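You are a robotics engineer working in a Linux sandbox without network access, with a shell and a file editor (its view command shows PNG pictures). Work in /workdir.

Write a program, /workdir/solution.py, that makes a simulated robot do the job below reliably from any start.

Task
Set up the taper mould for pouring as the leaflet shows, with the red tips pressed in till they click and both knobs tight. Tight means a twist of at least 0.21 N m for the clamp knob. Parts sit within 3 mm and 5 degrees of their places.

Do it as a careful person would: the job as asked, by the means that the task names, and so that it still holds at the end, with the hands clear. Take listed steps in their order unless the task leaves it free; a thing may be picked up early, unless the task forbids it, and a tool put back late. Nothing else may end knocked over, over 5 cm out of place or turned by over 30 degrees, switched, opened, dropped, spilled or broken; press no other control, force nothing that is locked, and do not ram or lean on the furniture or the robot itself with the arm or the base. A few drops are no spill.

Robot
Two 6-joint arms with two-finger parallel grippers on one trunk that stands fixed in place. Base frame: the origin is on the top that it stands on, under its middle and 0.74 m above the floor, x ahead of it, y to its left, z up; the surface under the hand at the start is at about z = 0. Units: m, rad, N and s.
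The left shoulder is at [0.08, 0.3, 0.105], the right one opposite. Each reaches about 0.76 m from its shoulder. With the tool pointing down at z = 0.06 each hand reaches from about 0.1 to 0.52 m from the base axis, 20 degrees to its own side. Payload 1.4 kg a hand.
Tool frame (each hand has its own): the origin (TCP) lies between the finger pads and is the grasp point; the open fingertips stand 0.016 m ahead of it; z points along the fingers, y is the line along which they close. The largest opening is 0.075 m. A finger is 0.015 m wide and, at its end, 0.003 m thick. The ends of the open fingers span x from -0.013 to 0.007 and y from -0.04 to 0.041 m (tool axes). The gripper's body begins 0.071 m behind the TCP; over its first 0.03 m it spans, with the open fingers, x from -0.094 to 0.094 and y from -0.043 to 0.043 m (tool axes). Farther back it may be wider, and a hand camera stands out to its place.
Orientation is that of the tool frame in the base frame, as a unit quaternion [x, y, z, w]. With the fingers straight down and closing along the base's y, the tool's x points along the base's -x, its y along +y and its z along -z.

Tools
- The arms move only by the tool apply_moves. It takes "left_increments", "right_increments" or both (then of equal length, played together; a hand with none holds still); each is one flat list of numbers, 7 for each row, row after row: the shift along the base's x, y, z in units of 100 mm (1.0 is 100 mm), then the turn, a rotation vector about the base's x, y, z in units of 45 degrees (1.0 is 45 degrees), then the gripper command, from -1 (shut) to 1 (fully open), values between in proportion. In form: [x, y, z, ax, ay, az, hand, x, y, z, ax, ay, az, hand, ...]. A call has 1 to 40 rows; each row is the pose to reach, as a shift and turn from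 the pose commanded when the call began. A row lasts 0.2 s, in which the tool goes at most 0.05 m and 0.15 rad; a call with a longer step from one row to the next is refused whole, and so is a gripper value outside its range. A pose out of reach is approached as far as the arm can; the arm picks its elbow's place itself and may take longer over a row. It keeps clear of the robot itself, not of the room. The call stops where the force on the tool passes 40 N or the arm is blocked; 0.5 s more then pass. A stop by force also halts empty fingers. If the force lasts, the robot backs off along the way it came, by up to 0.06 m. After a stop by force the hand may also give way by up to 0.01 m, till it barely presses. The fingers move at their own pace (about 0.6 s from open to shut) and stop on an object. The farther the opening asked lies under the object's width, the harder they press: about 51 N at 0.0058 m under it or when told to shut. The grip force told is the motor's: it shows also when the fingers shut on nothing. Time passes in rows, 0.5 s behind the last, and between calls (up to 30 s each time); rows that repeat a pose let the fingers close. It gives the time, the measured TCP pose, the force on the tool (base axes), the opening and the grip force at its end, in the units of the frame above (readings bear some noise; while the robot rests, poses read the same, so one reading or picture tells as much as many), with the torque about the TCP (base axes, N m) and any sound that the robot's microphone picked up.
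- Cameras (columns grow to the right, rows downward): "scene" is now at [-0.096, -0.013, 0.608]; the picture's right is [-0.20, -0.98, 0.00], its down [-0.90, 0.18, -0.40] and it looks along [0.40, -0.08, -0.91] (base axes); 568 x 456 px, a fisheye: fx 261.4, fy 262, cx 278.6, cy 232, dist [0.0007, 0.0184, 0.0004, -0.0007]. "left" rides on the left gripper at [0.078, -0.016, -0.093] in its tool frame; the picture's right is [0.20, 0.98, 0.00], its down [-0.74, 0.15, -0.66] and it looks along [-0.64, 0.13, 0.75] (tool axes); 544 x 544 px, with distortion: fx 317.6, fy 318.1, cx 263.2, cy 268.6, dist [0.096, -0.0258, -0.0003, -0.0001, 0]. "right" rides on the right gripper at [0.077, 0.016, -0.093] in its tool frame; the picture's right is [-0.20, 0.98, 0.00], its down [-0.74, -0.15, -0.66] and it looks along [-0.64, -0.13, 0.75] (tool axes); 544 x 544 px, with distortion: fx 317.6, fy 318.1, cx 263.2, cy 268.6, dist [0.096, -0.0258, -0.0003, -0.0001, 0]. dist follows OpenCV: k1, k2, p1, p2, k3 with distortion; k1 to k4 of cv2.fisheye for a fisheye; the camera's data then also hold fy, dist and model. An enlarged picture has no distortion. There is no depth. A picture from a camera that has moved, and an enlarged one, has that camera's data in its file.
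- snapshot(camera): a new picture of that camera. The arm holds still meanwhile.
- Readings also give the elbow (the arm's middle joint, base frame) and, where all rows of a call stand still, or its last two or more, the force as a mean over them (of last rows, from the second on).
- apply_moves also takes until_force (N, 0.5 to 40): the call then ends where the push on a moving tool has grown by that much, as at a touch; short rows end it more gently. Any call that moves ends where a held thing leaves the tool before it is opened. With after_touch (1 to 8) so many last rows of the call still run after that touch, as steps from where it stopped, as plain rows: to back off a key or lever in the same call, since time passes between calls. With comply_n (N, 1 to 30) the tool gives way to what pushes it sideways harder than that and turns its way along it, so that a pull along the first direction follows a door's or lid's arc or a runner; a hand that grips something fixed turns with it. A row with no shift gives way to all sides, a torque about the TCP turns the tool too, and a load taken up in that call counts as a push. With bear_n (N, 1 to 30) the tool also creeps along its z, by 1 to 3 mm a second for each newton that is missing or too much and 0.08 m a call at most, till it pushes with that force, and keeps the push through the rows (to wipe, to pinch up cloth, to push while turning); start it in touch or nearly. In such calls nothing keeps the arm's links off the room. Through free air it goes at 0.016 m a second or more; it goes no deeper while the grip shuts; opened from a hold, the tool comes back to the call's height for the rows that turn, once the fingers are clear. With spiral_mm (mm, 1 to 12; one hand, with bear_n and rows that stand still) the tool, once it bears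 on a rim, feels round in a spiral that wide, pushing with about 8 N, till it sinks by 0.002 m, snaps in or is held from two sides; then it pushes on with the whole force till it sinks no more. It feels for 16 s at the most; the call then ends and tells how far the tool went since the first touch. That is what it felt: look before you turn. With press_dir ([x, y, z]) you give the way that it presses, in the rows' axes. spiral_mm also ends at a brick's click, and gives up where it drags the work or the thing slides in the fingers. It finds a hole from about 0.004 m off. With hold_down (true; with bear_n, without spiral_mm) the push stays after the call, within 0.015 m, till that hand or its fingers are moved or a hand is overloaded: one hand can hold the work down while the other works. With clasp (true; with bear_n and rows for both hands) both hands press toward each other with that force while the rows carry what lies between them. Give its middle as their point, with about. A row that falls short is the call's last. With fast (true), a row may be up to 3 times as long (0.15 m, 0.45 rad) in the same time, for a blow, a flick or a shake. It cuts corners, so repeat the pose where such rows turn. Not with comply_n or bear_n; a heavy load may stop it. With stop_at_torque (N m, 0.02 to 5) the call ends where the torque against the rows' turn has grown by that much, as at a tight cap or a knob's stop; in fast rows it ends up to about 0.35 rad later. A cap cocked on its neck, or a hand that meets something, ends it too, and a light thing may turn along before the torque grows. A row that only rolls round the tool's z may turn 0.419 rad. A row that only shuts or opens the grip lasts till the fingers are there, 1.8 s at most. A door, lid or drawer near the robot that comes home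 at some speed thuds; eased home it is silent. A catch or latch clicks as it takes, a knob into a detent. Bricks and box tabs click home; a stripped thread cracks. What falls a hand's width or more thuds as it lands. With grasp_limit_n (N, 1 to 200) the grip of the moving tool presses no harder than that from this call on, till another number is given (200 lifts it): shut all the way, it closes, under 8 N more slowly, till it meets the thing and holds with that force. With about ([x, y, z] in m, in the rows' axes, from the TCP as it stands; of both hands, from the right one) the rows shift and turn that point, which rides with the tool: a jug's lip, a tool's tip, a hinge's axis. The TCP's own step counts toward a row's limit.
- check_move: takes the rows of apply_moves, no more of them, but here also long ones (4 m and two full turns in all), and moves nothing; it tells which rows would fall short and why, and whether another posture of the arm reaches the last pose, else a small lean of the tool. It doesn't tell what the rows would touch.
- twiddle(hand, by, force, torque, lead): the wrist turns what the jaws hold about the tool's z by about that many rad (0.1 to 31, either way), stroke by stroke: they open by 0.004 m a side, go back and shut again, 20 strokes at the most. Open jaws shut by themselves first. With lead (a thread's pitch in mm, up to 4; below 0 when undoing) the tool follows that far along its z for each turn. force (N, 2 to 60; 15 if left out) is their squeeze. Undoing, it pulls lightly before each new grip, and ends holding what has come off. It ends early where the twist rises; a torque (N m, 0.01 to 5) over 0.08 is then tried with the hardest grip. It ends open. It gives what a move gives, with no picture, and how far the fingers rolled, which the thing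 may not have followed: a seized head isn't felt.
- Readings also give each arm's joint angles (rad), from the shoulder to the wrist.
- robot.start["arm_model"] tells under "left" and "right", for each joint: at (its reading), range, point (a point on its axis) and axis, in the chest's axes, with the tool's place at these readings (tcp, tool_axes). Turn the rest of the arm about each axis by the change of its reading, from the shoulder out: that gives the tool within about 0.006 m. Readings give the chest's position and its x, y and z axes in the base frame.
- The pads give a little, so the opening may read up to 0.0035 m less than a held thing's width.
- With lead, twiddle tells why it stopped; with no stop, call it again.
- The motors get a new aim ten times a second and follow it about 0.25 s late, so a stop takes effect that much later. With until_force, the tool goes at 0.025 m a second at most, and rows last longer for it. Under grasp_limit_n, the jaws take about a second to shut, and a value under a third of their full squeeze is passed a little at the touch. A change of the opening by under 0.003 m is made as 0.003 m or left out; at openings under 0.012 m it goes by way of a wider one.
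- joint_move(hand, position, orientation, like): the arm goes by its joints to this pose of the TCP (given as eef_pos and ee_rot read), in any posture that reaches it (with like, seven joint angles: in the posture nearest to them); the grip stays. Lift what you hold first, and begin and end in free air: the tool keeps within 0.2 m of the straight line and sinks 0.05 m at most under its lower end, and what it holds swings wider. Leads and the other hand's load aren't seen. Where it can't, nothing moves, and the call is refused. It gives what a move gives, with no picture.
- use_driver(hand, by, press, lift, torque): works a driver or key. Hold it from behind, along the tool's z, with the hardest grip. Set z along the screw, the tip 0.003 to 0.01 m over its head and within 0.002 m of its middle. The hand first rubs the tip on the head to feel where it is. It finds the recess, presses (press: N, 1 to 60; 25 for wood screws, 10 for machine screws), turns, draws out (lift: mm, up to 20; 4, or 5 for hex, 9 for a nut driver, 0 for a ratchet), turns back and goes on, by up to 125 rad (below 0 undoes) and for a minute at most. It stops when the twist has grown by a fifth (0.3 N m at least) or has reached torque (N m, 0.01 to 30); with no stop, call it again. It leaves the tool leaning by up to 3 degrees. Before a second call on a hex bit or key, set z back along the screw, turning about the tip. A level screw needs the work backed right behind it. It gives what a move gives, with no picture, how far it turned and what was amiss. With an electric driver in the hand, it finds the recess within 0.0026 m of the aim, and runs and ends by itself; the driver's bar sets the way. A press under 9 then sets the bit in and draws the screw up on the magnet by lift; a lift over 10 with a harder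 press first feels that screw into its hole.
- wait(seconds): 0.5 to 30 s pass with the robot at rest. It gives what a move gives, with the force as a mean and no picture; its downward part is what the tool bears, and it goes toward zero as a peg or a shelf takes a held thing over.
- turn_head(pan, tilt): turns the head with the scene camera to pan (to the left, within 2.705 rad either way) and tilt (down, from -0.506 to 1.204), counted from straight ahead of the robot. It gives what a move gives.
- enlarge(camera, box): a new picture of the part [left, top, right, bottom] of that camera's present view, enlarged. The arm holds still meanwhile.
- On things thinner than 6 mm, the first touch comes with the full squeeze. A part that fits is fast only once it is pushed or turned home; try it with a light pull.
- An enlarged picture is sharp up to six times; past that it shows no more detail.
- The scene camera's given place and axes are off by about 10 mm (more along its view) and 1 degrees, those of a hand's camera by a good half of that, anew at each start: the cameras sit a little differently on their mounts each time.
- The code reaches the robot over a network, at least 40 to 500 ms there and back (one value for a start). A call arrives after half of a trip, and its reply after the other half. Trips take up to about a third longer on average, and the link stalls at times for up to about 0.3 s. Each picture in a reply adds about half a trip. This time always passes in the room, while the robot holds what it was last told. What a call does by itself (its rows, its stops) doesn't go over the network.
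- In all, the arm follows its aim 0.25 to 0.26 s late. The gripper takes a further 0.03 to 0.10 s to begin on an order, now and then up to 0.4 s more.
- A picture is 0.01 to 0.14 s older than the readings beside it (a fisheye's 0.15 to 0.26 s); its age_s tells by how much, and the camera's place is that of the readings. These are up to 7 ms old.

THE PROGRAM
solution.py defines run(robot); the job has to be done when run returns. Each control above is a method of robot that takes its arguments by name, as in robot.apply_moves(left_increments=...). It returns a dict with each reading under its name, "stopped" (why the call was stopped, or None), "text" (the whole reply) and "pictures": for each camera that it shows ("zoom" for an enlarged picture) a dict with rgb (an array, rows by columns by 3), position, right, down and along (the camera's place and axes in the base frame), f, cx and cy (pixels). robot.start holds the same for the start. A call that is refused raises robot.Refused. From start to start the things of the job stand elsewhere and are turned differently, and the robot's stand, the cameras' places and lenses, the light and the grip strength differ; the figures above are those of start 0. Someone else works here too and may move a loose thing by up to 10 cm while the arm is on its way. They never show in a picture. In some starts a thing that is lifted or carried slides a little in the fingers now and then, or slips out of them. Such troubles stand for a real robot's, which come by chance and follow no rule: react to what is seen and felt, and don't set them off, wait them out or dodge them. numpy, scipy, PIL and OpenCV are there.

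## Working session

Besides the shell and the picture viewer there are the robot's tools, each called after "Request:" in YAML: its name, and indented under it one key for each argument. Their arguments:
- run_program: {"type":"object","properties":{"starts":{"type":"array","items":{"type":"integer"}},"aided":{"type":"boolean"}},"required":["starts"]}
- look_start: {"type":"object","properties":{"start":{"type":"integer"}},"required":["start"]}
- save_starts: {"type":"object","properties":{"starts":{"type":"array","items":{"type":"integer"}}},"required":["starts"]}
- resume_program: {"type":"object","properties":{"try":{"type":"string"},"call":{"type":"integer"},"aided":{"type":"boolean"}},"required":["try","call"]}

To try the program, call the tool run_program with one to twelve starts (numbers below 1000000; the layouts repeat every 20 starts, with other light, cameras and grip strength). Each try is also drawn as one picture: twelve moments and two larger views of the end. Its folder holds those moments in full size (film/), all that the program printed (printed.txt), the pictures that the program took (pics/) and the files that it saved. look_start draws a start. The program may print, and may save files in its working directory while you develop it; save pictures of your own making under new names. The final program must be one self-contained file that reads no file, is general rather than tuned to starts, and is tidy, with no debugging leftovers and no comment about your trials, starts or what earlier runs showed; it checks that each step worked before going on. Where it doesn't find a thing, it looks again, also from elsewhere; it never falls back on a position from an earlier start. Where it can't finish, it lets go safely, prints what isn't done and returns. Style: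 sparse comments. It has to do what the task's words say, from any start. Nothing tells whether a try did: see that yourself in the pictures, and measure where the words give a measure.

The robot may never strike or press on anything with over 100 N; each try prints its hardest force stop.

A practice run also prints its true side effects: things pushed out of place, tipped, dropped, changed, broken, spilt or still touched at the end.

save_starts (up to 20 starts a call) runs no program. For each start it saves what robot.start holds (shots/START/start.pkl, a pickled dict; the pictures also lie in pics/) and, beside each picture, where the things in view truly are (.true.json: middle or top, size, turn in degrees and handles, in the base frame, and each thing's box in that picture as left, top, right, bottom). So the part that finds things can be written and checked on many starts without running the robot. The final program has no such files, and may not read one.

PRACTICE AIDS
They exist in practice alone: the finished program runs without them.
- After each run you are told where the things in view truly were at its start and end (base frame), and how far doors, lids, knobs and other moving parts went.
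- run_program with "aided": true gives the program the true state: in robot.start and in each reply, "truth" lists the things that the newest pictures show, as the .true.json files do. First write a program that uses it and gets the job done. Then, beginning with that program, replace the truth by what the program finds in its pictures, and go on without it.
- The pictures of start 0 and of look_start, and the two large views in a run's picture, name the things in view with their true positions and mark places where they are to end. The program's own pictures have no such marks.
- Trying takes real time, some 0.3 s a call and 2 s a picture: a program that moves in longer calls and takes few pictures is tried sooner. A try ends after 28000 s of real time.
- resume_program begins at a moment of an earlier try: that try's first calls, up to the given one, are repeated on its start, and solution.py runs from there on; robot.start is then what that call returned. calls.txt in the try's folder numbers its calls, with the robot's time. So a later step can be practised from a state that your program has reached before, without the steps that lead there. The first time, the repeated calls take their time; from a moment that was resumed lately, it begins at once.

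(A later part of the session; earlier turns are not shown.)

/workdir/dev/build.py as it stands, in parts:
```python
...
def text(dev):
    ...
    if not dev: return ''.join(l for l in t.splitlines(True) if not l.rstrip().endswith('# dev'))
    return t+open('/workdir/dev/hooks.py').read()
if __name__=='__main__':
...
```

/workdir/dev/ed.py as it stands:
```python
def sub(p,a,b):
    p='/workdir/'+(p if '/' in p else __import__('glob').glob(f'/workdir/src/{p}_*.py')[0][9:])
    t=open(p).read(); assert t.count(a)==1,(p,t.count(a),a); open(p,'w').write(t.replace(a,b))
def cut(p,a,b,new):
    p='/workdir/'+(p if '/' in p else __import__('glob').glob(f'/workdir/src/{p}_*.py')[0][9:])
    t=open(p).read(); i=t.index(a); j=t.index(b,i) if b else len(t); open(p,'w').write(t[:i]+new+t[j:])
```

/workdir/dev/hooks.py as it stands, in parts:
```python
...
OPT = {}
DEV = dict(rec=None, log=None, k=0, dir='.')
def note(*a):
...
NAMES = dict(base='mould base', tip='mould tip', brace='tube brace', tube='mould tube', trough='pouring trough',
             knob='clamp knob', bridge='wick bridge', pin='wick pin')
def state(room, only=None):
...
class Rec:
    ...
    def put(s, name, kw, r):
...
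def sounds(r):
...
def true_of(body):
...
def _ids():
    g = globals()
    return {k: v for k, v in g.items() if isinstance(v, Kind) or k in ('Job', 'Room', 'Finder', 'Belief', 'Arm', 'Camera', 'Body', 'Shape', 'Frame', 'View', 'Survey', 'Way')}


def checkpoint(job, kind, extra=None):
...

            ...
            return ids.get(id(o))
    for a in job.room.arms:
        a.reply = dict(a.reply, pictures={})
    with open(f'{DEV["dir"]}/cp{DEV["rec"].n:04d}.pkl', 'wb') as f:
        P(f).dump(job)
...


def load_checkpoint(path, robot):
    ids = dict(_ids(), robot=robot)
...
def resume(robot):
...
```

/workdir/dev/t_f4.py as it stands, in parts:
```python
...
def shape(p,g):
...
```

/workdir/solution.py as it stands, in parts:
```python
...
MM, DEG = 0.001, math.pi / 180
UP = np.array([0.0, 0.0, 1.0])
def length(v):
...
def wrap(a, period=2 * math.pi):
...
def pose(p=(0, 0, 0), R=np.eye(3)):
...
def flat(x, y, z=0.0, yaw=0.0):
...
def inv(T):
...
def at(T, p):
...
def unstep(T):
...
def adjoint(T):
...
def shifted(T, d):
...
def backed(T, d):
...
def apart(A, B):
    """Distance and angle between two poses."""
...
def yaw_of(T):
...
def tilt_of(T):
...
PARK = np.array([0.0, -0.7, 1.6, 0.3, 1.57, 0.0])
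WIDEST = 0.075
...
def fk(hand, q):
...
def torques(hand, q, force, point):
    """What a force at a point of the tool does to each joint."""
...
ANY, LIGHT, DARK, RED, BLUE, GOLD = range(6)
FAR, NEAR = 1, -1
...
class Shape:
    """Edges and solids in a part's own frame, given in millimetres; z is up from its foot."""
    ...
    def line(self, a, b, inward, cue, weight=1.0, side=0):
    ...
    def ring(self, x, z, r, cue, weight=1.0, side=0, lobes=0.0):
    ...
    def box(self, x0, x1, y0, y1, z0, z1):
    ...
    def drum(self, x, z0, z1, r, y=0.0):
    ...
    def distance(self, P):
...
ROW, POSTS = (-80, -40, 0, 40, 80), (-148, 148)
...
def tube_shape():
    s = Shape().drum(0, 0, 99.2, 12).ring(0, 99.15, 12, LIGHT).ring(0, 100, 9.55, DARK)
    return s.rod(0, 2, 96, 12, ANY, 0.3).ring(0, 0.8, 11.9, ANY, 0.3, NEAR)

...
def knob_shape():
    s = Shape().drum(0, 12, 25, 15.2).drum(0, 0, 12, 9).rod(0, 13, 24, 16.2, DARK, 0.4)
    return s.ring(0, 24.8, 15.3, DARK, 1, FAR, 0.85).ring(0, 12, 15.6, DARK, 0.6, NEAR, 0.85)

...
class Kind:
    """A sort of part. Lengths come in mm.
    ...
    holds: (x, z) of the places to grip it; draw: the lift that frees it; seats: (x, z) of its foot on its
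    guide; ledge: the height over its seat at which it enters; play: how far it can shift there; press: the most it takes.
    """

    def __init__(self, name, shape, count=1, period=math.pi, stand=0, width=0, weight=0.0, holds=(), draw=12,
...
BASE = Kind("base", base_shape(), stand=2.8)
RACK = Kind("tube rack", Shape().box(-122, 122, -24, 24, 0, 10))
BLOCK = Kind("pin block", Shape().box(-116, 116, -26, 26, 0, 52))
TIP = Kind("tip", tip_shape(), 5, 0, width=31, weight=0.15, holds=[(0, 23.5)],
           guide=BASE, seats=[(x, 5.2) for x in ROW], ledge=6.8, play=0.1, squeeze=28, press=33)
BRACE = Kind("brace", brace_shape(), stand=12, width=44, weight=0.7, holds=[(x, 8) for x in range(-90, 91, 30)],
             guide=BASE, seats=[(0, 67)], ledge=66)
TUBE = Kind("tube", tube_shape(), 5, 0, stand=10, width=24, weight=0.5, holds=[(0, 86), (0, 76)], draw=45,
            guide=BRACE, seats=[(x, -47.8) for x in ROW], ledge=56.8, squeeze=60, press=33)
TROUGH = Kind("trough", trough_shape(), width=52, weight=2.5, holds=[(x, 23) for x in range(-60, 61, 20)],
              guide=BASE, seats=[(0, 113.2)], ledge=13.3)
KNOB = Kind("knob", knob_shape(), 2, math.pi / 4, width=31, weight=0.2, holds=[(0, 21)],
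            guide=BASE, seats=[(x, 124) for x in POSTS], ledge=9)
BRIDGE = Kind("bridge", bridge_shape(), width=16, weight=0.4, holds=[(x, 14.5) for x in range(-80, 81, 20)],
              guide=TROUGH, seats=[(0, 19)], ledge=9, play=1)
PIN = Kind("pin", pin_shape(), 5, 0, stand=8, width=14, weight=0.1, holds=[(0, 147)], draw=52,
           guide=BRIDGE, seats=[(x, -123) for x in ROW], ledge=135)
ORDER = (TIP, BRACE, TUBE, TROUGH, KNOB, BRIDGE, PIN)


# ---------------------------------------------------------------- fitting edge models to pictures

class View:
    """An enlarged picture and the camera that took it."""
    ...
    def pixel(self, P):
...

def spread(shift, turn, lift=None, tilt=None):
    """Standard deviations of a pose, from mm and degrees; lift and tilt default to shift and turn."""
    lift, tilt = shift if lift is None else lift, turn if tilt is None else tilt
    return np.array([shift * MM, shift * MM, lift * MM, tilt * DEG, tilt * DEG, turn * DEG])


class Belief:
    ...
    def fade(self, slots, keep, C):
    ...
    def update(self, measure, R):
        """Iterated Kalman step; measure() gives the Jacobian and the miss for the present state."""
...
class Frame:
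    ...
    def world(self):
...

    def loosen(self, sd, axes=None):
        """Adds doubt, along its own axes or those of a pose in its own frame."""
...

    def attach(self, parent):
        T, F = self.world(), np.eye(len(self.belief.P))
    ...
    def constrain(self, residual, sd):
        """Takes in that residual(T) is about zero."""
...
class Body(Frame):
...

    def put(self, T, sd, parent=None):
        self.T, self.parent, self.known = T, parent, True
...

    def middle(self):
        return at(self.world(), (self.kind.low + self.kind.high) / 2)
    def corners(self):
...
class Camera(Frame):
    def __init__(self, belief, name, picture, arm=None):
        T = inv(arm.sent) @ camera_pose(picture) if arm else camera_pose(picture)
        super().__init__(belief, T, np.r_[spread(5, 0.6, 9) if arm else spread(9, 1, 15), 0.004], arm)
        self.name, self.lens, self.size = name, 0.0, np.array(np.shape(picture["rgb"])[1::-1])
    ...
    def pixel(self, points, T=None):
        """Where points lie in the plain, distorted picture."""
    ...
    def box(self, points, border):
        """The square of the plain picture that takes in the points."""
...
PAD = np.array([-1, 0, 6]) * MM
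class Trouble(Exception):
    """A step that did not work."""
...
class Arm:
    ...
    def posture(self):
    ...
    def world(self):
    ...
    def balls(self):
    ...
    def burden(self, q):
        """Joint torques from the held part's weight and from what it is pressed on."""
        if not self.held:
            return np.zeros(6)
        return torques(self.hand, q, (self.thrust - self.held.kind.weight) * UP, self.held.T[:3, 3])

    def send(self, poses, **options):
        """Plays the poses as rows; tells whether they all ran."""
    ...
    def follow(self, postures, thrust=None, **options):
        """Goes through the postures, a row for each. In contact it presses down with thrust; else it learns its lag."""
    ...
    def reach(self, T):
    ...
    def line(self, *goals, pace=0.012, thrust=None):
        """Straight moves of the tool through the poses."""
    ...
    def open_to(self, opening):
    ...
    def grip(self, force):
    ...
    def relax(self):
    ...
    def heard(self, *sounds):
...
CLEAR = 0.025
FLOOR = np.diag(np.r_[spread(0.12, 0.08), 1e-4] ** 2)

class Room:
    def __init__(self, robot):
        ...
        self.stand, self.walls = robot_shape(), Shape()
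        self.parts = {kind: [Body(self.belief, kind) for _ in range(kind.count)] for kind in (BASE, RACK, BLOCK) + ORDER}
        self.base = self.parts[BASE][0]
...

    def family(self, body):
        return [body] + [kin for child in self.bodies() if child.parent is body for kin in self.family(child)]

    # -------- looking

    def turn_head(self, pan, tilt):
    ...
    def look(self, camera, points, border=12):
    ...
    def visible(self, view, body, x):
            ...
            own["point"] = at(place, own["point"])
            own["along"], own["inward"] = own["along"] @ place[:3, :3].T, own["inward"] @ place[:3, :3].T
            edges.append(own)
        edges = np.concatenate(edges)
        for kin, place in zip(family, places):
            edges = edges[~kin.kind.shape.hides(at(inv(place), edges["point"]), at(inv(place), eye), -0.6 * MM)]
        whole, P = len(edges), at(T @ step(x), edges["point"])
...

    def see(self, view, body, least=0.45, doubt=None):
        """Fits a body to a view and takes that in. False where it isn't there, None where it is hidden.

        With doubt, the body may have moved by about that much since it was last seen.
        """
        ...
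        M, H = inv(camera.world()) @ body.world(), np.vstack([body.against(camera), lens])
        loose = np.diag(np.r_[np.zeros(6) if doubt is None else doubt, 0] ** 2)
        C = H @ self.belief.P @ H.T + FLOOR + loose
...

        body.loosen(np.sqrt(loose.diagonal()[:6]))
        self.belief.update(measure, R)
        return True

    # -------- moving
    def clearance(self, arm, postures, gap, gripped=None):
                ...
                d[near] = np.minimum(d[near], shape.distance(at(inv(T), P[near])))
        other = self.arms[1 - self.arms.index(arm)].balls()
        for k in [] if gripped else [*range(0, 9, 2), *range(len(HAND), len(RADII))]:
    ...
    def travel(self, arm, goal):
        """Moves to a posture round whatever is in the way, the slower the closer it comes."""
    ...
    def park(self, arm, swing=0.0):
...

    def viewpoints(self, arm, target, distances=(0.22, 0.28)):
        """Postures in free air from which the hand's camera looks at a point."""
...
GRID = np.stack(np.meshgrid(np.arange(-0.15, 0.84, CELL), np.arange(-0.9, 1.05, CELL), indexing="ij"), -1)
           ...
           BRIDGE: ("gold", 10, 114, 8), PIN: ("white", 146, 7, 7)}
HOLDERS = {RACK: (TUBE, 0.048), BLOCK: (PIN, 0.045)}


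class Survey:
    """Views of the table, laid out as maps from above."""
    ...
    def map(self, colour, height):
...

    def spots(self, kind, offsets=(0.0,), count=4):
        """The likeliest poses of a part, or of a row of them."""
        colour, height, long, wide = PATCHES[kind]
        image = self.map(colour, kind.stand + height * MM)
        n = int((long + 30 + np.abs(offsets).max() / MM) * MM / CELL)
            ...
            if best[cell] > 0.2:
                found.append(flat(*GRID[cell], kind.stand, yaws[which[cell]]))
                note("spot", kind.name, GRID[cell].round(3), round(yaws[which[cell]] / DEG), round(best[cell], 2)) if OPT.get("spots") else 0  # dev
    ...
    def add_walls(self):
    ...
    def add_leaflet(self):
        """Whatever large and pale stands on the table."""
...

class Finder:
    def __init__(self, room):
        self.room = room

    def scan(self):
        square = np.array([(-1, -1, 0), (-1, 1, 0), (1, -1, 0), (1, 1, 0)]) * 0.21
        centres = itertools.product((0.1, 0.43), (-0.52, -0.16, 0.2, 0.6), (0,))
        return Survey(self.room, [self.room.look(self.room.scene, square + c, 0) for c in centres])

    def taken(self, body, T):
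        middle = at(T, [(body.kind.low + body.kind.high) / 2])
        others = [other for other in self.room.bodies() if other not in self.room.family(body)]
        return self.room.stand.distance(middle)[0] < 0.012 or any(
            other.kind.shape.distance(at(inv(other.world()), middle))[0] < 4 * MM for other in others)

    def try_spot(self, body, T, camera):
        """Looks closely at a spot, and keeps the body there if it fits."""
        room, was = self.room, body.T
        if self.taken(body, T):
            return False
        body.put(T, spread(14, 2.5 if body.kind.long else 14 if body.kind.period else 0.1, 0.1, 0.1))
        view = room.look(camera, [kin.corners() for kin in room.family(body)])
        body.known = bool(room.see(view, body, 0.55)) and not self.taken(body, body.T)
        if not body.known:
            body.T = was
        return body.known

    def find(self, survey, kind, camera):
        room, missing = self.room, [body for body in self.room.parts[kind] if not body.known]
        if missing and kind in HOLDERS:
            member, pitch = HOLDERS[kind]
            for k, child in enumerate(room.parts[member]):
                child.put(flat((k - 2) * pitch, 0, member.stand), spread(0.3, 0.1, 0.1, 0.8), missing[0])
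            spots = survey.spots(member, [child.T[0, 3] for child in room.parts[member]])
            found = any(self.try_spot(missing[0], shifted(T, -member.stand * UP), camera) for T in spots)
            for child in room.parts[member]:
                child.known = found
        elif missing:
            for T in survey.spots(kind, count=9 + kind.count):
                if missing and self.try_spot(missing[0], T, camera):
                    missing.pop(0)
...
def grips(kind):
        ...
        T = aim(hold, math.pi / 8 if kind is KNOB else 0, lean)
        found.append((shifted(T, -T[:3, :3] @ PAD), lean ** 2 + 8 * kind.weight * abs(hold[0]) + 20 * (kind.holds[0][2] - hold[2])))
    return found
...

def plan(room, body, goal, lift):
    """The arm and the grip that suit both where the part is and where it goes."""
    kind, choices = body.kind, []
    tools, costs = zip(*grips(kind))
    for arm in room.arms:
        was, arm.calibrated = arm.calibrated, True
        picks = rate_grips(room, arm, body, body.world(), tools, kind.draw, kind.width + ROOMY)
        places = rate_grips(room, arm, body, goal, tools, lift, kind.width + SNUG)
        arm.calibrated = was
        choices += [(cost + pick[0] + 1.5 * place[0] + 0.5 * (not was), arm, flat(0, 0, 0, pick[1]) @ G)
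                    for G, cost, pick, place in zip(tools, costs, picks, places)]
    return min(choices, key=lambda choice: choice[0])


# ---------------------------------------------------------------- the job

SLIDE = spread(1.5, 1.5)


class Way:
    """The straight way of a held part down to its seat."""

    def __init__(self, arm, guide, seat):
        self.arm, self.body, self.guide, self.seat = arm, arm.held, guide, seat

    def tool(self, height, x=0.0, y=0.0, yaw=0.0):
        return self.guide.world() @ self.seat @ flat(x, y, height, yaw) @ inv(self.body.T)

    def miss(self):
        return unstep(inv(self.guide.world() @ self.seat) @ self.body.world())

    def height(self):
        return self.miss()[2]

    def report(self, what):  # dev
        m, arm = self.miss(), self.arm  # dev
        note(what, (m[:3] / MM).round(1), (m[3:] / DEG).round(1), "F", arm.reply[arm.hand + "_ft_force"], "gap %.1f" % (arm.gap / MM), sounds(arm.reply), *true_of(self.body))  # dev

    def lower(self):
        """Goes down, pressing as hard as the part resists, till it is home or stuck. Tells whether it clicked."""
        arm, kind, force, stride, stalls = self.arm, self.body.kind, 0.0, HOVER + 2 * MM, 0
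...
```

View /tmp/m.png

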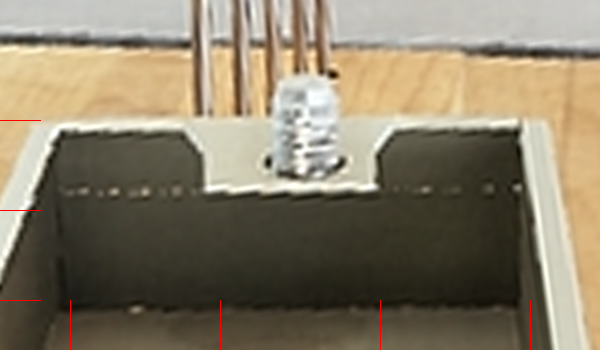

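```bash
cd /workdir/dev; cat > /tmp/e.py <<'E'
import sys; sys.path.insert(0,'/workdir/dev')
from ed import *
# parts
sub('2','''    s = Shape().drum(0, 0, 99.2, 12).ring(0, 99.15, 12, LIGHT).ring(0, 100, 9.55, DARK)
''','''    s = Shape().drum(0, 0, 99.2, 12).ring(0, 99.15, 12, LIGHT, 1, FAR).ring(0, 100, 9.55, DARK)
''')
sub('2','''.ring(0, 12, 15.6, DARK, 0.6, NEAR, 0.85)''','''.ring(0, 12, 15.8, DARK, 0.6, NEAR, 0.85)''')
sub('2','''    guide; ledge: the height over its seat at which it enters; play: how far it can shift there; press: the most it takes.
''','''    guide; ledge: the height over its seat at which it enters; play: how far it can shift there;
    squeeze and press: the grip and the push that it takes (N).
''')
sub('2','''BLOCK = Kind("pin block", Shape().box(-116, 116, -26, 26, 0, 52))
''','''BLOCK = Kind("pin block", Shape().box(-116, 116, -26, 26, 0, 52))
REST = Kind("brace rest", Shape().box(-121, -109, -32, 32, 0, 12).box(109, 121, -32, 32, 0, 12).box(-109, 109, -6, 6, 0, 4))
''')
sub('2','''holds=[(x, 8) for x in range(-90, 91, 30)],
             guide''','''holds=[(x, z) for z in (8, 14) for x in range(-90, 91, 30)],
             guide''')
sub('2','''seats=[(x, 124) for x in POSTS], ledge=9)''','''seats=[(x, 129.5) for x in POSTS], ledge=3, press=5)''')
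sub('2','''seats=[(0, 19)], ledge=9, play=1)''','''seats=[(0, 22)], ledge=6, play=0.6, press=8)''')
sub('2','''seats=[(x, -123) for x in ROW], ledge=135)
''','''seats=[(x, -122.6) for x in ROW], ledge=134.6, press=6)
''')
sub('2','''ORDER = (TIP, BRACE, TUBE, TROUGH, KNOB, BRIDGE, PIN)
''','''ORDER = (TIP, BRACE, TUBE, TROUGH, KNOB, BRIDGE, PIN)
# What waits in a holder, at what pitch, and how far it may lean there (degrees).
HOLDERS = {RACK: (TUBE, 0.048, 0.5), BLOCK: (PIN, 0.045, 1.5)}
''')
# vision
sub('3','''def spread(shift, turn, lift=None, tilt=None):
    """Standard deviations of a pose, from mm and degrees; lift and tilt default to shift and turn."""
    lift, tilt = shift if lift is None else lift, turn if tilt is None else tilt
    return np.array([shift * MM, shift * MM, lift * MM, tilt * DEG, tilt * DEG, turn * DEG])
''','''def doubt(*sd):
    """Doubt about a pose, as the root of its covariance, from three shifts (mm) and three turns (degrees)."""
    return np.diag(np.multiply(sd, np.repeat([MM, DEG], 3)))


def spread(shift, turn, lift=None, tilt=None):
    """The same for a thing that stands; lift and tilt default to shift and turn."""
    lift, tilt = shift if lift is None else lift, turn if tilt is None else tilt
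    return doubt(shift, shift, lift, tilt, tilt, turn)
''')
cut('3','''    def loosen(self, sd, axes=None):''','''    def attach(''','''    def loosen(self, A):
        self.belief.fade(self.slots[:6], 1, A @ A.T)

''')
cut('3','''    def put(self, T, sd, parent=None):''','''    def middle(''','''    def put(self, T, A, parent=None):
        self.T, self.parent, self.known = T, parent, True
        self.belief.fade(self.slots, 0, A @ A.T)

    def found(self):
        return self.known and (not isinstance(self.parent, Body) or self.parent.found())

''')
sub('3','''np.r_[spread(5, 0.6, 9) if arm else spread(9, 1, 15), 0.004]''','''np.r_[np.diag(spread(5, 0.6, 9) if arm else spread(9, 1, 15)), 0.004]''')
# arm
cut('4','''        if not self.held:
            return np.zeros(6)''','''    def send(''','''        weight, point = (self.held.kind.weight, self.held.T[:3, 3]) if self.held else (0, PAD)
        return torques(self.hand, q, (self.thrust - weight) * UP, point)

    def holds(self):
        return self.held is not None and self.gap > self.held.kind.width - 8 * MM

    def play(self, A):
        """Doubt about the held part, given in the tool's axes at the pads."""
        return adjoint(inv(self.held.T) @ pose(PAD)) @ A

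    def twist(self):
        return self.reply[self.hand + "_moment"][2]

''')
# room
sub('5','''FLOOR = np.diag(np.r_[spread(0.12, 0.08), 1e-4] ** 2)''','''FLOOR = linalg.block_diag(spread(0.12, 0.08), 1e-4) ** 2
NUDGED = spread(4, 2, 0.1, 0.1)''')
cut('5','''        self.parts = {kind''','''    def family(''','''        self.parts = {kind: [Body(self.belief, kind) for _ in range(kind.count)] for kind in (BASE, RACK, BLOCK, REST) + ORDER}
        self.base = self.parts[BASE][0]
        for holder, (kind, pitch, lean) in HOLDERS.items():
            for k, body in enumerate(self.parts[kind]):
                body.put(flat((k - 2) * pitch, 0, kind.stand), spread(0.3, 0.1, 0.1, lean), self.parts[holder][0])

    def bodies(self):
        return [body for group in self.parts.values() for body in group if body.found()]

''')
sub('5','''            own["along"], own["inward"] = own["along"] @ place[:3, :3].T, own["inward"] @ place[:3, :3].T
''','''            own["along"], own["inward"] = own["along"] @ place[:3, :3].T, own["inward"] @ place[:3, :3].T
            for other, its in zip(family, places):
                if other is not kin:
                    own = own[other.kind.shape.distance(at(inv(its), own["point"])) > 1.5 * MM]
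''')
sub('5','''    def see(self, view, body, least=0.45, doubt=None):''','''    def see(self, view, body, least=0.45, moved=np.zeros((6, 6))):''')
sub('5','''        With doubt, the body may have moved by about that much since it was last seen.''','''        The body may have moved by about that much since it was last seen.''')
sub('5','''        loose = np.diag(np.r_[np.zeros(6) if doubt is None else doubt, 0] ** 2)''','''        loose = linalg.block_diag(moved @ moved.T, 0)''')
sub('5','''        body.loosen(np.sqrt(loose.diagonal()[:6]))
        self.belief.update(measure, R)
        return True
''','''        body.loosen(moved)
        self.belief.update(measure, R)
        return True

    def check(self, camera, body, moved=None, view=None):
        """Looks at a body; where it doesn't fit, allows for it to have moved."""
        view = view or self.look(camera, [kin.corners() for kin in self.family(body)])
        seen = self.see(view, body)
        return self.see(view, body, 0.55, moved) if seen is False and moved is not None else seen

    def calibrate(self, arm):
        """Looks at the base from several sides, which shows the errors of the arm and its camera."""
        base, arm.opening = self.base, WIDEST
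        self.park(self.other(arm))
        postures = np.vstack([self.viewpoints(arm, at(base.world(), (x, 0, 0.03))) for x in (-0.08, 0, 0.08)])
        if not len(postures):
            raise Trouble("the base can't be looked at")
        uv = np.array([arm.camera.pixel(base.corners(), fk(arm.hand, q) @ arm.camera.T) for q in postures])
        framed = -np.maximum(np.abs(uv - arm.camera.c) / arm.camera.c - 0.9, 0).sum((1, 2))
        score, fits = framed - 0.3 * length(postures - arm.posture()), 0
        novelty = np.full(len(postures), np.inf)
        for _ in range(9):
            q = postures[score.argmax()]
            self.travel(arm, q)
            seen = self.see(self.look(arm.camera, base.corners()), base)
            if not seen and self.check(self.scene, base) is False:
                raise Trouble("the base has moved")
            fits, novelty = fits + bool(seen), np.minimum(novelty, length(postures - q))
            score = novelty + 0.15 * framed
            if fits == 6:
                break
        if fits < 4:
            raise Trouble("the base is not seen")
        arm.calibrated = True
        note("calibrated", arm.hand, arm.errors[0] / DEG, arm.camera.T[:3, 3] / MM)  # dev
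        state(self, [base])  # dev
''')
sub('5','''        other = self.arms[1 - self.arms.index(arm)].balls()''','''        other = self.other(arm).balls()''')
sub('5','''    # -------- looking
''','''    def other(self, arm):
        return self.arms[1 - self.arms.index(arm)]

    # -------- looking
''')
sub('5','''    def viewpoints(''','''    def free_spots(self, body):
        """Poses on the bare table with room round them, the nearest to the robot's middle first."""
        kind, spots = body.kind, []
        solids = [(b.world(), b.kind.shape) for b in self.bodies() if b is not body] + [(pose(), self.stand), (pose(), self.walls)]
        for x, y, yaw in itertools.product(np.arange(0.12, 0.46, 0.04), np.arange(-0.32, 0.33, 0.04),
                                           np.arange(0, 3.1, math.pi / 6) if kind.long else [0]):
            P = at(flat(x, y, 0, yaw), kind.skin)
            if P[:, 0].min() > 0.04 and all(shape.distance(at(inv(T), P)).min() > 0.022 for T, shape in solids):
                spots.append(flat(x, y, 0, yaw))
        return sorted(spots, key=lambda T: length(T[:2, 3] - [0.25, 0]))

    def viewpoints(''')
# finder
sub('6','''HOLDERS = {RACK: (TUBE, 0.048), BLOCK: (PIN, 0.045)}
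''','')
sub('6','''    def spots(self, kind, offsets=(0.0,), count=4):
        """The likeliest poses of a part, or of a row of them."""''','''    def spots(self, kind, foot, offsets=(0.0,), count=4):
        """The likeliest places (x, y, yaw) of a part with its foot at that height, or of a row of them."""''')
sub('6','''kind.stand + height * MM)''','''foot + height * MM)''')
sub('6','''found.append(flat(*GRID[cell], kind.stand, yaws[which[cell]]))''','''found.append((*GRID[cell], yaws[which[cell]]))''')
cut('6','''class Finder:''',None,'''class Finder:
    def __init__(self, room):
        self.room = room

    def scan(self):
        square = np.array([(-1, -1, 0), (-1, 1, 0), (1, -1, 0), (1, 1, 0)]) * 0.21
        centres = itertools.product((0.1, 0.43), (-0.52, -0.16, 0.2, 0.6), (0,))
        return Survey(self.room, [self.room.look(self.room.scene, square + c, 0) for c in centres])

    def taken(self, body):
        """Whether it would lie inside something else."""
        middle = body.middle()[None]
        others = [other for other in self.room.bodies() if other not in self.room.family(body)]
        return self.room.stand.distance(middle)[0] < 0.012 or any(
            other.kind.shape.distance(at(inv(other.world()), middle))[0] < 4 * MM for other in others if other.kind is not REST)

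    def try_spot(self, body, T, camera):
        """Looks closely at a spot, and keeps the body there if it fits."""
        room, kind, was = self.room, body.kind, (body.T, body.parent)
        body.put(T, spread(14, 2.5 if kind.long else 14 if kind.period else 0.1, 0.1, 0.1))
        if not self.taken(body):
            view = room.look(camera, [kin.corners() for kin in room.family(body)])
            if room.see(view, body, 0.4 if kind is BLOCK else 0.55) and not self.taken(body):
                return True
        body.known, (body.T, body.parent) = False, was
        return False

    def places(self, survey, body):
        """Where a missing body may be, by the colour of its uppermost parts."""
        kind = body.kind
        load = [b for group in self.room.parts.values() for b in group if b.parent is body and b.known]
        tops = [b for b in load if b.kind.long]
        if kind in HOLDERS:
            spots = survey.spots(load[0].kind, load[0].kind.stand, [b.T[0, 3] for b in load]) if load else []
        elif tops:
            top = max(tops, key=lambda b: b.T[2, 3])
            spots = survey.spots(top.kind, kind.stand + top.T[2, 3])
        else:
            spots = survey.spots(kind, kind.stand, count=9 + kind.count)
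        if kind is BASE:
            spots = [(x, y, yaw_of(body.T) + wrap(yaw - yaw_of(body.T), math.pi)) for x, y, yaw in spots]
        return [flat(x, y, kind.stand, yaw) for x, y, yaw in spots]

    def missing(self, kinds=(BASE, BLOCK, RACK) + ORDER):
        return [body for kind in kinds for body in self.room.parts[kind] if not body.known]

    def find(self, survey, camera):
        for kind in (BASE, BLOCK, RACK, TROUGH, BRACE, BRIDGE, TIP, KNOB, TUBE, PIN):
            missing = self.missing([kind])
            for T in self.places(survey, missing[0]) if missing else []:
                if missing and self.try_spot(missing[0], T, camera):
                    missing.pop(0)
        brace, rest = self.room.parts[BRACE][0], self.room.parts[REST][0]
        if brace.known and not rest.known:
            rest.put(shifted(brace.T, -BRACE.stand * UP), spread(0, 0))

    def peer(self, target):
        """Searches round a point with the nearer hand's camera."""
        room = self.room
        arm = room.arms[int(target[1] < 0)]
        room.park(room.other(arm))
        if room.base.known and not arm.calibrated:
            room.calibrate(arm)
        postures = room.viewpoints(arm, target, (0.25, 0.32))
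        if len(postures) and not arm.held:
            steep = (fk(arm.hand, postures) @ arm.camera.T)[:, 2, 2]
            room.travel(arm, postures[(steep + 0.1 * length(postures - arm.posture())).argmin()])
            picture = room.robot.enlarge(camera=arm.hand, box=[0, 0, *map(int, arm.camera.size)])["pictures"]["zoom"]
            self.find(Survey(room, [View(picture, arm.camera)]), arm.camera)

    def search(self, kinds):
        """Looks for whatever is missing till those kinds are found: from above, then with the hands' cameras."""
        room = self.room
        for swing in (0.0, 0.7, -0.7):
            if not self.missing(kinds):
                return
            for arm in room.arms:
                room.park(arm, swing)
            survey = self.scan()
            first = not room.walls.solids
            if first:
                survey.add_walls()
            self.find(survey, room.scene)
            if first:
                survey.add_leaflet()
        for x, y in ((0.1, 0.47), (0.1, -0.47), (0.42, 0.1), (0.2, 0.1), (0.2, -0.1), (0.42, -0.1), (0.35, 0.4), (0.35, -0.4)):
            if self.missing(kinds):
                self.peer(np.array([x, y, 0]))

    def review(self):
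        """Forgets what is no longer where it was."""
        room = self.room
        for body in room.bodies():
            if body.parent is None and room.check(room.scene, body, NUDGED) is False:
                body.known = False
''')
# job
cut('7','''def plan(''',None,'''def plan(room, body, goal, lift):
    """The cost, the arm and the grip that suit best both where the part is and where it goes."""
    kind, choices = body.kind, []
    tools, costs = zip(*grips(kind))
    for arm in room.arms:
        was, arm.calibrated = arm.calibrated, True
        picks = rate_grips(room, arm, body, body.world(), tools, kind.draw, kind.width + ROOMY)
        places = rate_grips(room, arm, body, goal, tools, lift, kind.width + SNUG)
        arm.calibrated = was
        choices += [(cost + pick[0] + 1.5 * place[0] + 0.5 * (not was), arm, flat(0, 0, 0, pick[1]) @ G)
                    for G, cost, pick, place in zip(tools, costs, picks, places)]
    return min(choices, key=lambda choice: choice[0])


# ---------------------------------------------------------------- putting a part in

CREEP = doubt(0.8, 0.3, 0.8, 0.3, 0.8, 0.3)
SLIDE = doubt(5, 1, 5, 1, 6, 1)
THREAD, SINK, TIGHT = 6.3 * MM, 0.25 * MM, 0.4


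class Way:
    """The straight way of the held part down to a seat on its guide, or on the table."""

    def __init__(self, arm, guide, seat, ledge, press):
        self.arm, self.body, self.guide, self.seat, self.ledge, self.press = arm, arm.held, guide, seat, ledge, press
        yaw, period = yaw_of(inv(self.goal()) @ self.body.world()), self.body.kind.period
        self.seat = seat @ flat(0, 0, 0, yaw - wrap(yaw, period) if period else yaw)

    def goal(self):
        return self.guide.world() @ self.seat if self.guide else self.seat

    def tool(self, height, x=0.0, y=0.0, yaw=0.0):
        return self.goal() @ flat(x, y, height, yaw) @ inv(self.body.T)

    def miss(self):
        return inv(self.goal()) @ self.body.world()

    def height(self):
        return self.miss()[2, 3]

    def entered(self):
        depth = self.ledge - self.height()
        return depth > 2.5 * MM and length(at(self.miss(), depth * UP)[:2]) < 4 * MM

    def home(self):
        return self.height() < 2 * MM and length(at(self.miss(), self.ledge * UP)[:2]) < 4 * MM

    def report(self, what):  # dev
        m, arm = unstep(self.miss()), self.arm  # dev
        note(what, (m[:3] / MM).round(1), (m[3:] / DEG).round(1), "F", arm.reply[arm.hand + "_ft_force"], "Mz", arm.twist(), "gap %.1f" % (arm.gap / MM), sounds(arm.reply), *true_of(self.body))  # dev

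    def hover(self):
        top = self.ledge + HOVER
        lifted = shifted(self.arm.world(), max(top - self.height(), 0) * UP)
        self.arm.line(lifted, self.tool(top + 4 * MM), self.tool(top), pace=0.003, thrust=0)

    def lower(self):
        """Goes down, pressing as hard as the part resists, till it is home or stuck. Tells whether it clicked."""
        arm, kind, force, stride, stalls = self.arm, self.body.kind, 0.0, HOVER + 2 * MM, 0
        for _ in range(30):
            before = self.height()
            goal = min(max(before - stride, -3 * MM), before - 3 * MM)
            ran = arm.line(self.tool(goal), pace=0.002 if before > self.ledge else 0.003, thrust=force)
            self.report("  lower %.0f" % force)  # dev
            gained, clicked = before - self.height(), kind is TIP and arm.heard("snap", "click")
            stalls += self.height() < 1.5 * MM and gained < MM and kind is not TIP
            force = max(force + max(0.7 * (self.height() - goal) / MM, 2.5 if gained < MM else -4), 0)
            stride = np.clip(1.5 * gained, 4 * MM, 0.016)
            if clicked or not ran or force > self.press or stalls > (kind is TUBE) or self.height() < -5 * MM or not arm.holds():
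                break
        arm.relax()
        return clicked

    def feel(self):
        """Feels round for the hole under a light push."""
        height, turns = self.height() - 2 * MM, np.linspace(0, 6 * math.pi, 34)
        self.arm.line(*[self.tool(height, r * math.cos(a), r * math.sin(a), self.body.kind.long * 5 * r * math.sin(1.6 * a))
                        for a, r in zip(turns, np.linspace(0.5, 2.5, 34) * MM)], self.tool(height), thrust=2.5)
        self.report("felt")  # dev


class Thread:
    """Screws a knob down its post, stroke by stroke, with the hand leaning as it holds it."""

    def __init__(self, room, way):
        self.room, self.way, self.arm, self.G = room, way, way.arm, inv(way.body.T)
        way.body.put(way.seat @ flat(0, 0, min(way.height(), 0)), spread(0.2, 3, 1, 0.3), way.guide)
        way.seat, self.arm.held = shifted(way.seat, -THREAD * UP), None

    def turn(self, yaws, thrust=0, **options):
        axis = shifted(self.way.goal(), max(self.way.height(), 0) * UP)
        return self.arm.follow([self.arm.reach(axis @ flat(0, 0, 0, yaw) @ self.G) for yaw in yaws], thrust, **options)

    def tighten(self):
        """Goes on in small steps till the twist is there or the stroke ends."""
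        yaw = wrap(yaw_of(inv(self.way.goal()) @ self.arm.world() @ inv(self.G)))
        while yaw > -STROKE - 0.05:
            yaw -= (0.6 + 4 * np.clip(TIGHT - self.arm.twist(), 0, TIGHT)) * DEG
            self.turn([yaw] * 2)
            self.way.report("  tighten %.1f %.1f" % (yaw / DEG, yaw_of(inv(self.way.goal()) @ self.arm.world() @ inv(self.G)) / DEG))  # dev
            if self.arm.twist() >= TIGHT:
                return True
        return False

    def screw(self):
        room, arm, knob = self.room, self.arm, self.way.body
        for stroke in range(44):
            rows = 12 if self.way.height() > 2.5 * MM else 22
            free = self.turn(np.linspace(0, -STROKE, rows + 1)[1:], 2.5 * (stroke % 12 < 3), stop_at_torque=0.2)
            self.way.report("stroke %d" % stroke)  # dev
            tight = not free and self.tighten()
            if arm.thrust or not free:
                arm.relax()
            if tight:
                return
            arm.open_to(KNOB.width + 0.012)
            knob.T = shifted(knob.T, -SINK * UP * (self.way.height() > 0))
            knob.loosen(spread(0.03, 2, 0.15, 0.05))
            self.turn(np.linspace(-STROKE, 0, 13)[1:])
            if stroke % 4 == 0:
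                room.check(arm.camera, self.way.guide)
                room.check(arm.camera, knob, spread(1, 12, 3, 2))
            arm.grip(30)
            if arm.gap < KNOB.width - 5 * MM:
                knob.known = False
                raise Trouble("the knob has come off its post")
        raise Trouble("the knob doesn't get tight")


# ---------------------------------------------------------------- the job

class Job:
    def __init__(self, robot):
        self.robot, self.room = robot, Room(robot)
        self.finder, self.origin = Finder(self.room), None

    def begin(self):
        for arm in self.room.arms:
            arm.follow(np.linspace(arm.posture(), PARK, 19)[1:])
        self.room.turn_head(0.0, 1.1)
        self.finder.search((BASE, BLOCK, RACK) + ORDER)
        state(self.room)  # dev

    def busy(self):
        return next((arm for arm in self.room.arms if arm.held), None)

    def pick(self, arm, body, G, draw):
        room, kind = self.room, body.kind
        room.park(room.other(arm))
        if not arm.calibrated:
            room.calibrate(arm)
        arm.opening = min(kind.width + ROOMY, WIDEST)
        room.travel(arm, arm.reach(backed(body.world() @ G, BACK)))
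        view = room.look(arm.camera, [kin.corners() for kin in room.family(body.parent or body)])
        if body.parent and room.check(arm.camera, body.parent, NUDGED, view) is False and not room.check(room.scene, body.parent):
            raise Trouble(f"the {body.parent.kind.name} is not where it was")
        if not room.check(arm.camera, body, spread(4, 2, 2, 1), view):
            body.known = False
            raise Trouble(f"the {kind.name} is not where it was")
        state(room, [body])  # dev
        tool = body.world() @ G
        arm.line(backed(tool, BACK * 0.7), tool, pace=0.006)
        room.check(arm.camera, body)
        if apart(body.world() @ G, arm.world())[0] > 1.5 * MM:
            note("again", unstep(inv(body.world() @ G) @ arm.world())[:3] / MM)  # dev
            tool = body.world() @ G
            arm.line(backed(tool, 0.012), tool, pace=0.004)
            room.check(arm.camera, body)
        note("at grip", unstep(inv(body.world() @ G) @ arm.world())[:3] / MM)  # dev
        arm.grip(kind.squeeze)
        note("shut", arm.gap / MM, arm.reply[arm.hand + "_grip_force"])  # dev
        if not kind.width - 5 * MM < arm.gap < kind.width + 4 * MM:
            raise Trouble(f"the {kind.name} is not gripped")
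        self.origin = body.parent, body.T
        body.attach(arm)
        arm.held = body
        self.centre(arm)
        arm.line(shifted(arm.world(), draw * UP), pace=0.005, thrust=0)
        room.check(arm.camera, body, arm.play(SLIDE))
        note("in hand", unstep(inv(G) @ inv(body.T))[:3] / MM, unstep(inv(G) @ inv(body.T))[3:] / DEG, "gap %.1f" % (arm.gap / MM), *true_of(body))  # dev

    def centre(self, arm):
        """Takes in that the jaws have centred and squared what they hold."""
        body = arm.held

        def residual(T):
            hold = at(inv(T), PAD) * [body.kind.long, 0, 1]
            return np.array([at(T, hold)[1], T[1, 2], T[1, 0] * body.kind.long])

        body.loosen(adjoint(pose(at(inv(body.T), PAD))) @ spread(2.7, 1 + 2 * body.kind.long, 0.7, 1))
        body.constrain(residual, [0.4 * MM, 0.5 * DEG, 0.5 * DEG])

    def sight(self, way):
        """Looks at the held part and its place, with the hand's camera and from above. Tells whether both are seen."""
        room, arm, body, guide = self.room, way.arm, way.body, way.guide
        if not arm.holds():
            raise Trouble(f"the {body.kind.name} has slipped out")
        spots = [body.corners(), at(way.goal(), np.array([body.kind.low, body.kind.high]) * 1.5)]
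        place_seen = part_seen = False
        for camera, wide in ((arm.camera, True), (arm.camera, False), (room.scene, True)):
            view = room.look(camera, np.vstack(spots + [guide.corners()] * wide))
            if wide:
                place_seen |= bool(room.check(camera, room.base, spread(2, 1, 0.1, 0.1), view))
            if guide is not room.base or not wide:
                room.check(camera, guide, None, view)
            part_seen |= bool(room.check(camera, body, arm.play(SLIDE), view))
        return place_seen and part_seen

    def carry(self, arm, guide, seat, ledge, press):
        """Brings the held part over a seat, turned as suits the arm."""
        room, body, lift = self.room, arm.held, ledge + HOVER + 6 * MM
        if not arm.holds():
            raise Trouble(f"the {body.kind.name} has slipped out")
        way = Way(arm, guide, seat, ledge, press)
        cost, turn = rate_grips(room, arm, body, way.goal(), [inv(body.T)], lift, body.kind.width + SNUG)[0]
        if cost == math.inf:
            return None
        way.seat = way.seat @ flat(0, 0, 0, turn + (body.kind is KNOB and guide is not None) * STROKE / 2)
        room.travel(arm, arm.reach(way.tool(lift)))
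        return way

    def insert(self, way):
        """Gets the held part as far in as it will go. Tells whether it clicked."""
        for _ in range(4):
            if not way.entered():
                way.hover()
            if not self.sight(way) and not way.entered():
                raise Trouble(f"the {way.body.kind.name} or its place is not seen")
            way.report("hover")  # dev
            clicked = way.lower()
            if not clicked and way.height() > 2.5 * MM and way.arm.holds():
                way.feel()
                clicked = way.lower()
            way.body.loosen(way.arm.play(CREEP))
            self.sight(way)
            way.report("down")  # dev
            if clicked or way.home():
                return clicked
        if not way.entered():
            way.hover()
            self.put_down(way.arm)
            raise Trouble(f"the {way.body.kind.name} doesn't go in")
        return False

    def release(self, way):
        arm, body = way.arm, way.body
        body.attach(way.guide)
        arm.held = None
        arm.open_to(body.kind.width + SNUG)
        arm.line(backed(arm.world(), BACK), pace=0.006)

    def place(self, arm, guide, seat):
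        room, body, kind = self.room, arm.held, arm.held.kind
        way = Way(arm, guide, seat, kind.ledge, kind.press)
        if not way.entered():
            way = self.carry(arm, guide, seat, kind.ledge, kind.press)
        if way is None:
            self.put_down(arm)
            raise Trouble(f"the {kind.name} can't be put in as it is held")
        clicked = self.insert(way)
        if kind is KNOB:
            Thread(room, way).screw()
        self.release(way)
        body.loosen(spread(1, 1, 2))
        seen = any(room.check(camera, body, spread(2, 2, 6)) for camera in (arm.camera, room.scene))
        way.report("released")  # dev
        if not (clicked or way.home()):
            raise Trouble(f"the {kind.name} is not right down")
        note("SEATED", kind.name, "" if seen else "UNSEEN")  # dev
        body.put(way.seat @ flat(0, 0, 0, yaw_of(way.miss()) * (kind is KNOB)), spread(kind.play, 0.1, 0.3, 0.1), guide)
        body.seated = True

    def put_down(self, arm, spots=None):
        """Sets the held part back where it came from, or on the bare table."""
        body = arm.held
        places = [(None, T) for T in spots or self.room.free_spots(body)[:30] if body.kind is not PIN]
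        for holder, T in places if spots else [self.origin] + places:
            way = self.carry(arm, holder, T, body.kind.draw - 8 * MM if holder else 0, 4)
            if way:
                way.hover()
                way.lower()
                self.release(way)
                body.put(way.seat, spread(1.5, 1.5, 0.1, 0.1), holder)
                return
        raise Trouble(f"there is no place for the {body.kind.name}")

    def relay(self, body, goal, lift):
        """Moves a part to a spot from which a hand can bring it to its goal."""
        room, was, options = self.room, (body.T, body.parent), []
        for spot in room.free_spots(body)[:120:3]:
            body.T, body.parent = spot, None
            onward = plan(room, body, goal, lift)[0]
            body.T, body.parent = was
            if onward < math.inf:
                cost, arm, G = plan(room, body, spot, HOVER + 0.01)
                options.append((cost + onward, arm, G, spot))
        cost, arm, G, spot = min(options, key=lambda option: option[0], default=(math.inf,) * 4)
        if cost == math.inf:
            raise Trouble(f"the {body.kind.name} is out of reach")
        note("==== RELAY", body.kind.name, arm.hand, cost, spot[:2, 3], yaw_of(spot) / DEG)  # dev
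        self.pick(arm, body, G, body.kind.draw)
        self.put_down(arm, [spot])

    def pairs(self, kind):
        """Waiting parts and free seats, those on the left first; a part that is half in keeps its seat."""
        room = self.room
        guide, parts = room.parts[kind.guide][0], room.parts[kind]
        seats = [pose(p) for p in kind.seats if not any(b.seated and length(b.T[:2, 3] - p[:2]) < 0.015 for b in parts)]
        seats.sort(key=lambda seat: -(guide.world() @ seat)[1, 3])
        waiting = sorted((b for b in parts if b.found() and not b.seated), key=lambda body: -body.middle()[1])
        pairs = list(itertools.product(waiting, seats))
        return [(b, seat) for b, seat in pairs if b.parent is guide and length(b.T[:2, 3] - seat[:2, 3]) < 0.015] or pairs

    def fit(self, kind):
        """Brings one part of a kind into place."""
        room = self.room
        self.finder.search([BASE, kind] + [holder for holder in HOLDERS if HOLDERS[holder][0] is kind])
        guide, pairs, lift = room.parts[kind.guide][0], self.pairs(kind), kind.ledge + HOVER + 0.01
        if not pairs or not guide.found():
            raise Trouble(f"no {kind.name if guide.found() else guide.kind.name} is found")
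        arm = self.busy()
        if arm:
            return self.place(arm, guide, next(seat for body, seat in pairs if body is arm.held))
        for body, seat in pairs:
            cost, arm, G = plan(room, body, guide.world() @ seat, lift)
            note("==== PLAN", kind.name, arm.hand, "cost %.1f lean %.0f" % (cost, 180 - tilt_of(G) / DEG), seat[0, 3])  # dev
            if cost < math.inf:
                self.pick(arm, body, G, kind.draw * (body.parent is not guide))
                return self.place(arm, guide, seat)
        self.relay(pairs[0][0], guide.world() @ pairs[0][1], lift)

    def withdraw(self):
        """Takes both arms out of the way; only a part that is held stays in the hand."""
        for arm in self.room.arms:
            if arm.held and not arm.holds():
                note("LOST", arm.held.kind.name, arm.held.middle(), [(t["centre"], t["tilt"]) for t in DEV["rec"].truth if t["name"] == NAMES[arm.held.kind.name]])  # dev
                arm.held.attach(None)
                arm.held.known, arm.held = False, None
            if not arm.held and arm.opening == 0:
                arm.relax()
                arm.open_to(arm.gap + 0.012)
                arm.line(backed(arm.world(), 0.025), pace=0.006)
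        for arm in sorted(self.room.arms, key=lambda arm: arm.world()[2, 3]):
            self.room.park(arm)

    def assemble(self):
        room = self.room
        for kind in ORDER:
            for attempt in range(kind.count + 6):
                if all(body.seated for body in room.parts[kind]):
                    break
                checkpoint(self, kind)  # dev
                try:
                    self.fit(kind)
                except (Trouble, self.robot.Refused) as trouble:
                    print("Trying again:", trouble)
                    note("!!!! TROUBLE", trouble)  # dev
                    self.withdraw()
                    self.finder.review()
                    halt(trouble)  # dev
            if not all(body.seated for body in room.parts[kind]):
                raise Trouble(f"a {kind.name} could not be fitted")

    def finish(self):
        if self.busy() and self.busy().holds():
            self.put_down(self.busy())
        self.withdraw()
        self.room.check(self.room.scene, self.room.base)  # dev
        state(self.room)  # dev

    def report(self):
        left = [(sum(not body.seated for body in self.room.parts[kind]), kind.name) for kind in ORDER]
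        left = ", ".join(f"{count} x {name}" for count, name in left if count)
        print(f"Not done: {left} still to be fitted." if left else "The mould is set up.")


def run(robot):
    robot = Rec(robot)  # dev
    if resume(robot):  # dev
        return  # dev
    job = Job(robot)
    for stage in (job.begin, job.assemble, job.finish):
        try:
            stage()
        except (Trouble, robot.Refused) as trouble:
            print("Stopped:", trouble)
            note("!!!! STOPPED", trouble)  # dev
    job.report()
''')
sub('7',"20 * (kind.holds[0][2] - hold[2])","60 * abs(kind.holds[0][2] - hold[2])")
sub('dev/hooks.py','''def load_checkpoint(''','''def halt(trouble):
    DEV['troubles'] = DEV.get('troubles', 0) + 1
    if DEV['troubles'] >= OPT.get('troubles', 99):
        raise Trouble('too many troubles')


def load_checkpoint(''')
sub('dev/hooks.py','''    for a in job.room.arms:
        a.__dict__.setdefault('thrust', 0.0)
''','')
sub('dev/hooks.py',"'View', 'Survey', 'Way')","'View', 'Survey', 'Way', 'Thread')")
E
python3 /tmp/e.py; cd ..; grep -n "spread(" src/*.py | cut -c1-150; python3 dev/build.py dev; python3 -m pyflakes solution.py 2>&1 | head
```

```text
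src/3_vision.py:130:def spread(shift, turn, lift=None, tilt=None):
src/3_vision.py:239:        super().__init__(belief, T, np.r_[np.diag(spread(5, 0.6, 9) if arm else spread(9, 1, 15)), 0.004], arm)
src/5_room.py:6:FLOOR = linalg.block_diag(spread(0.12, 0.08), 1e-4) ** 2
src/5_room.py:7:NUDGED = spread(4, 2, 0.1, 0.1)
src/5_room.py:21:                body.put(flat((k - 2) * pitch, 0, kind.stand), spread(0.3, 0.1, 0.1, lean), self.parts[holder][0])
src/5_room.py:38:        self.scene.loosen(spread(3, 0.4))
src/6_find.py:126:        body.put(T, spread(14, 2.5 if kind.long else 14 if kind.period else 0.1, 0.1, 0.1))
src/6_find.py:161:            rest.put(shifted(brace.T, -BRACE.stand * UP), spread(0, 0))
src/7_job.py:134:        way.body.put(way.seat @ flat(0, 0, min(way.height(), 0)), spread(0.2, 3, 1, 0.3), way.guide)
src/7_job.py:165:            knob.loosen(spread(0.03, 2, 0.15, 0.05))
src/7_job.py:169:                room.check(arm.camera, knob, spread(1, 12, 3, 2))
src/7_job.py:204:        if not room.check(arm.camera, body, spread(4, 2, 2, 1), view):
src/7_job.py:237:        body.loosen(adjoint(pose(at(inv(body.T), PAD))) @ spread(2.7, 1 + 2 * body.kind.long, 0.7, 1))
src/7_job.py:250:                place_seen |= bool(room.check(camera, room.base, spread(2, 1, 0.1, 0.1), view))
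src/7_job.py:311:        body.loosen(spread(1, 1, 2))
src/7_job.py:312:        seen = any(room.check(camera, body, spread(2, 2, 6)) for camera in (arm.camera, room.scene))
src/7_job.py:317:        body.put(way.seat @ flat(0, 0, 0, yaw_of(way.miss()) * (kind is KNOB)), spread(kind.play, 0.1, 0.3, 0.1), guide)
src/7_job.py:330:                body.put(way.seat, spread(1.5, 1.5, 0.1, 0.1), holder)
1871 lines
python3.13: No module named pyflakes
```

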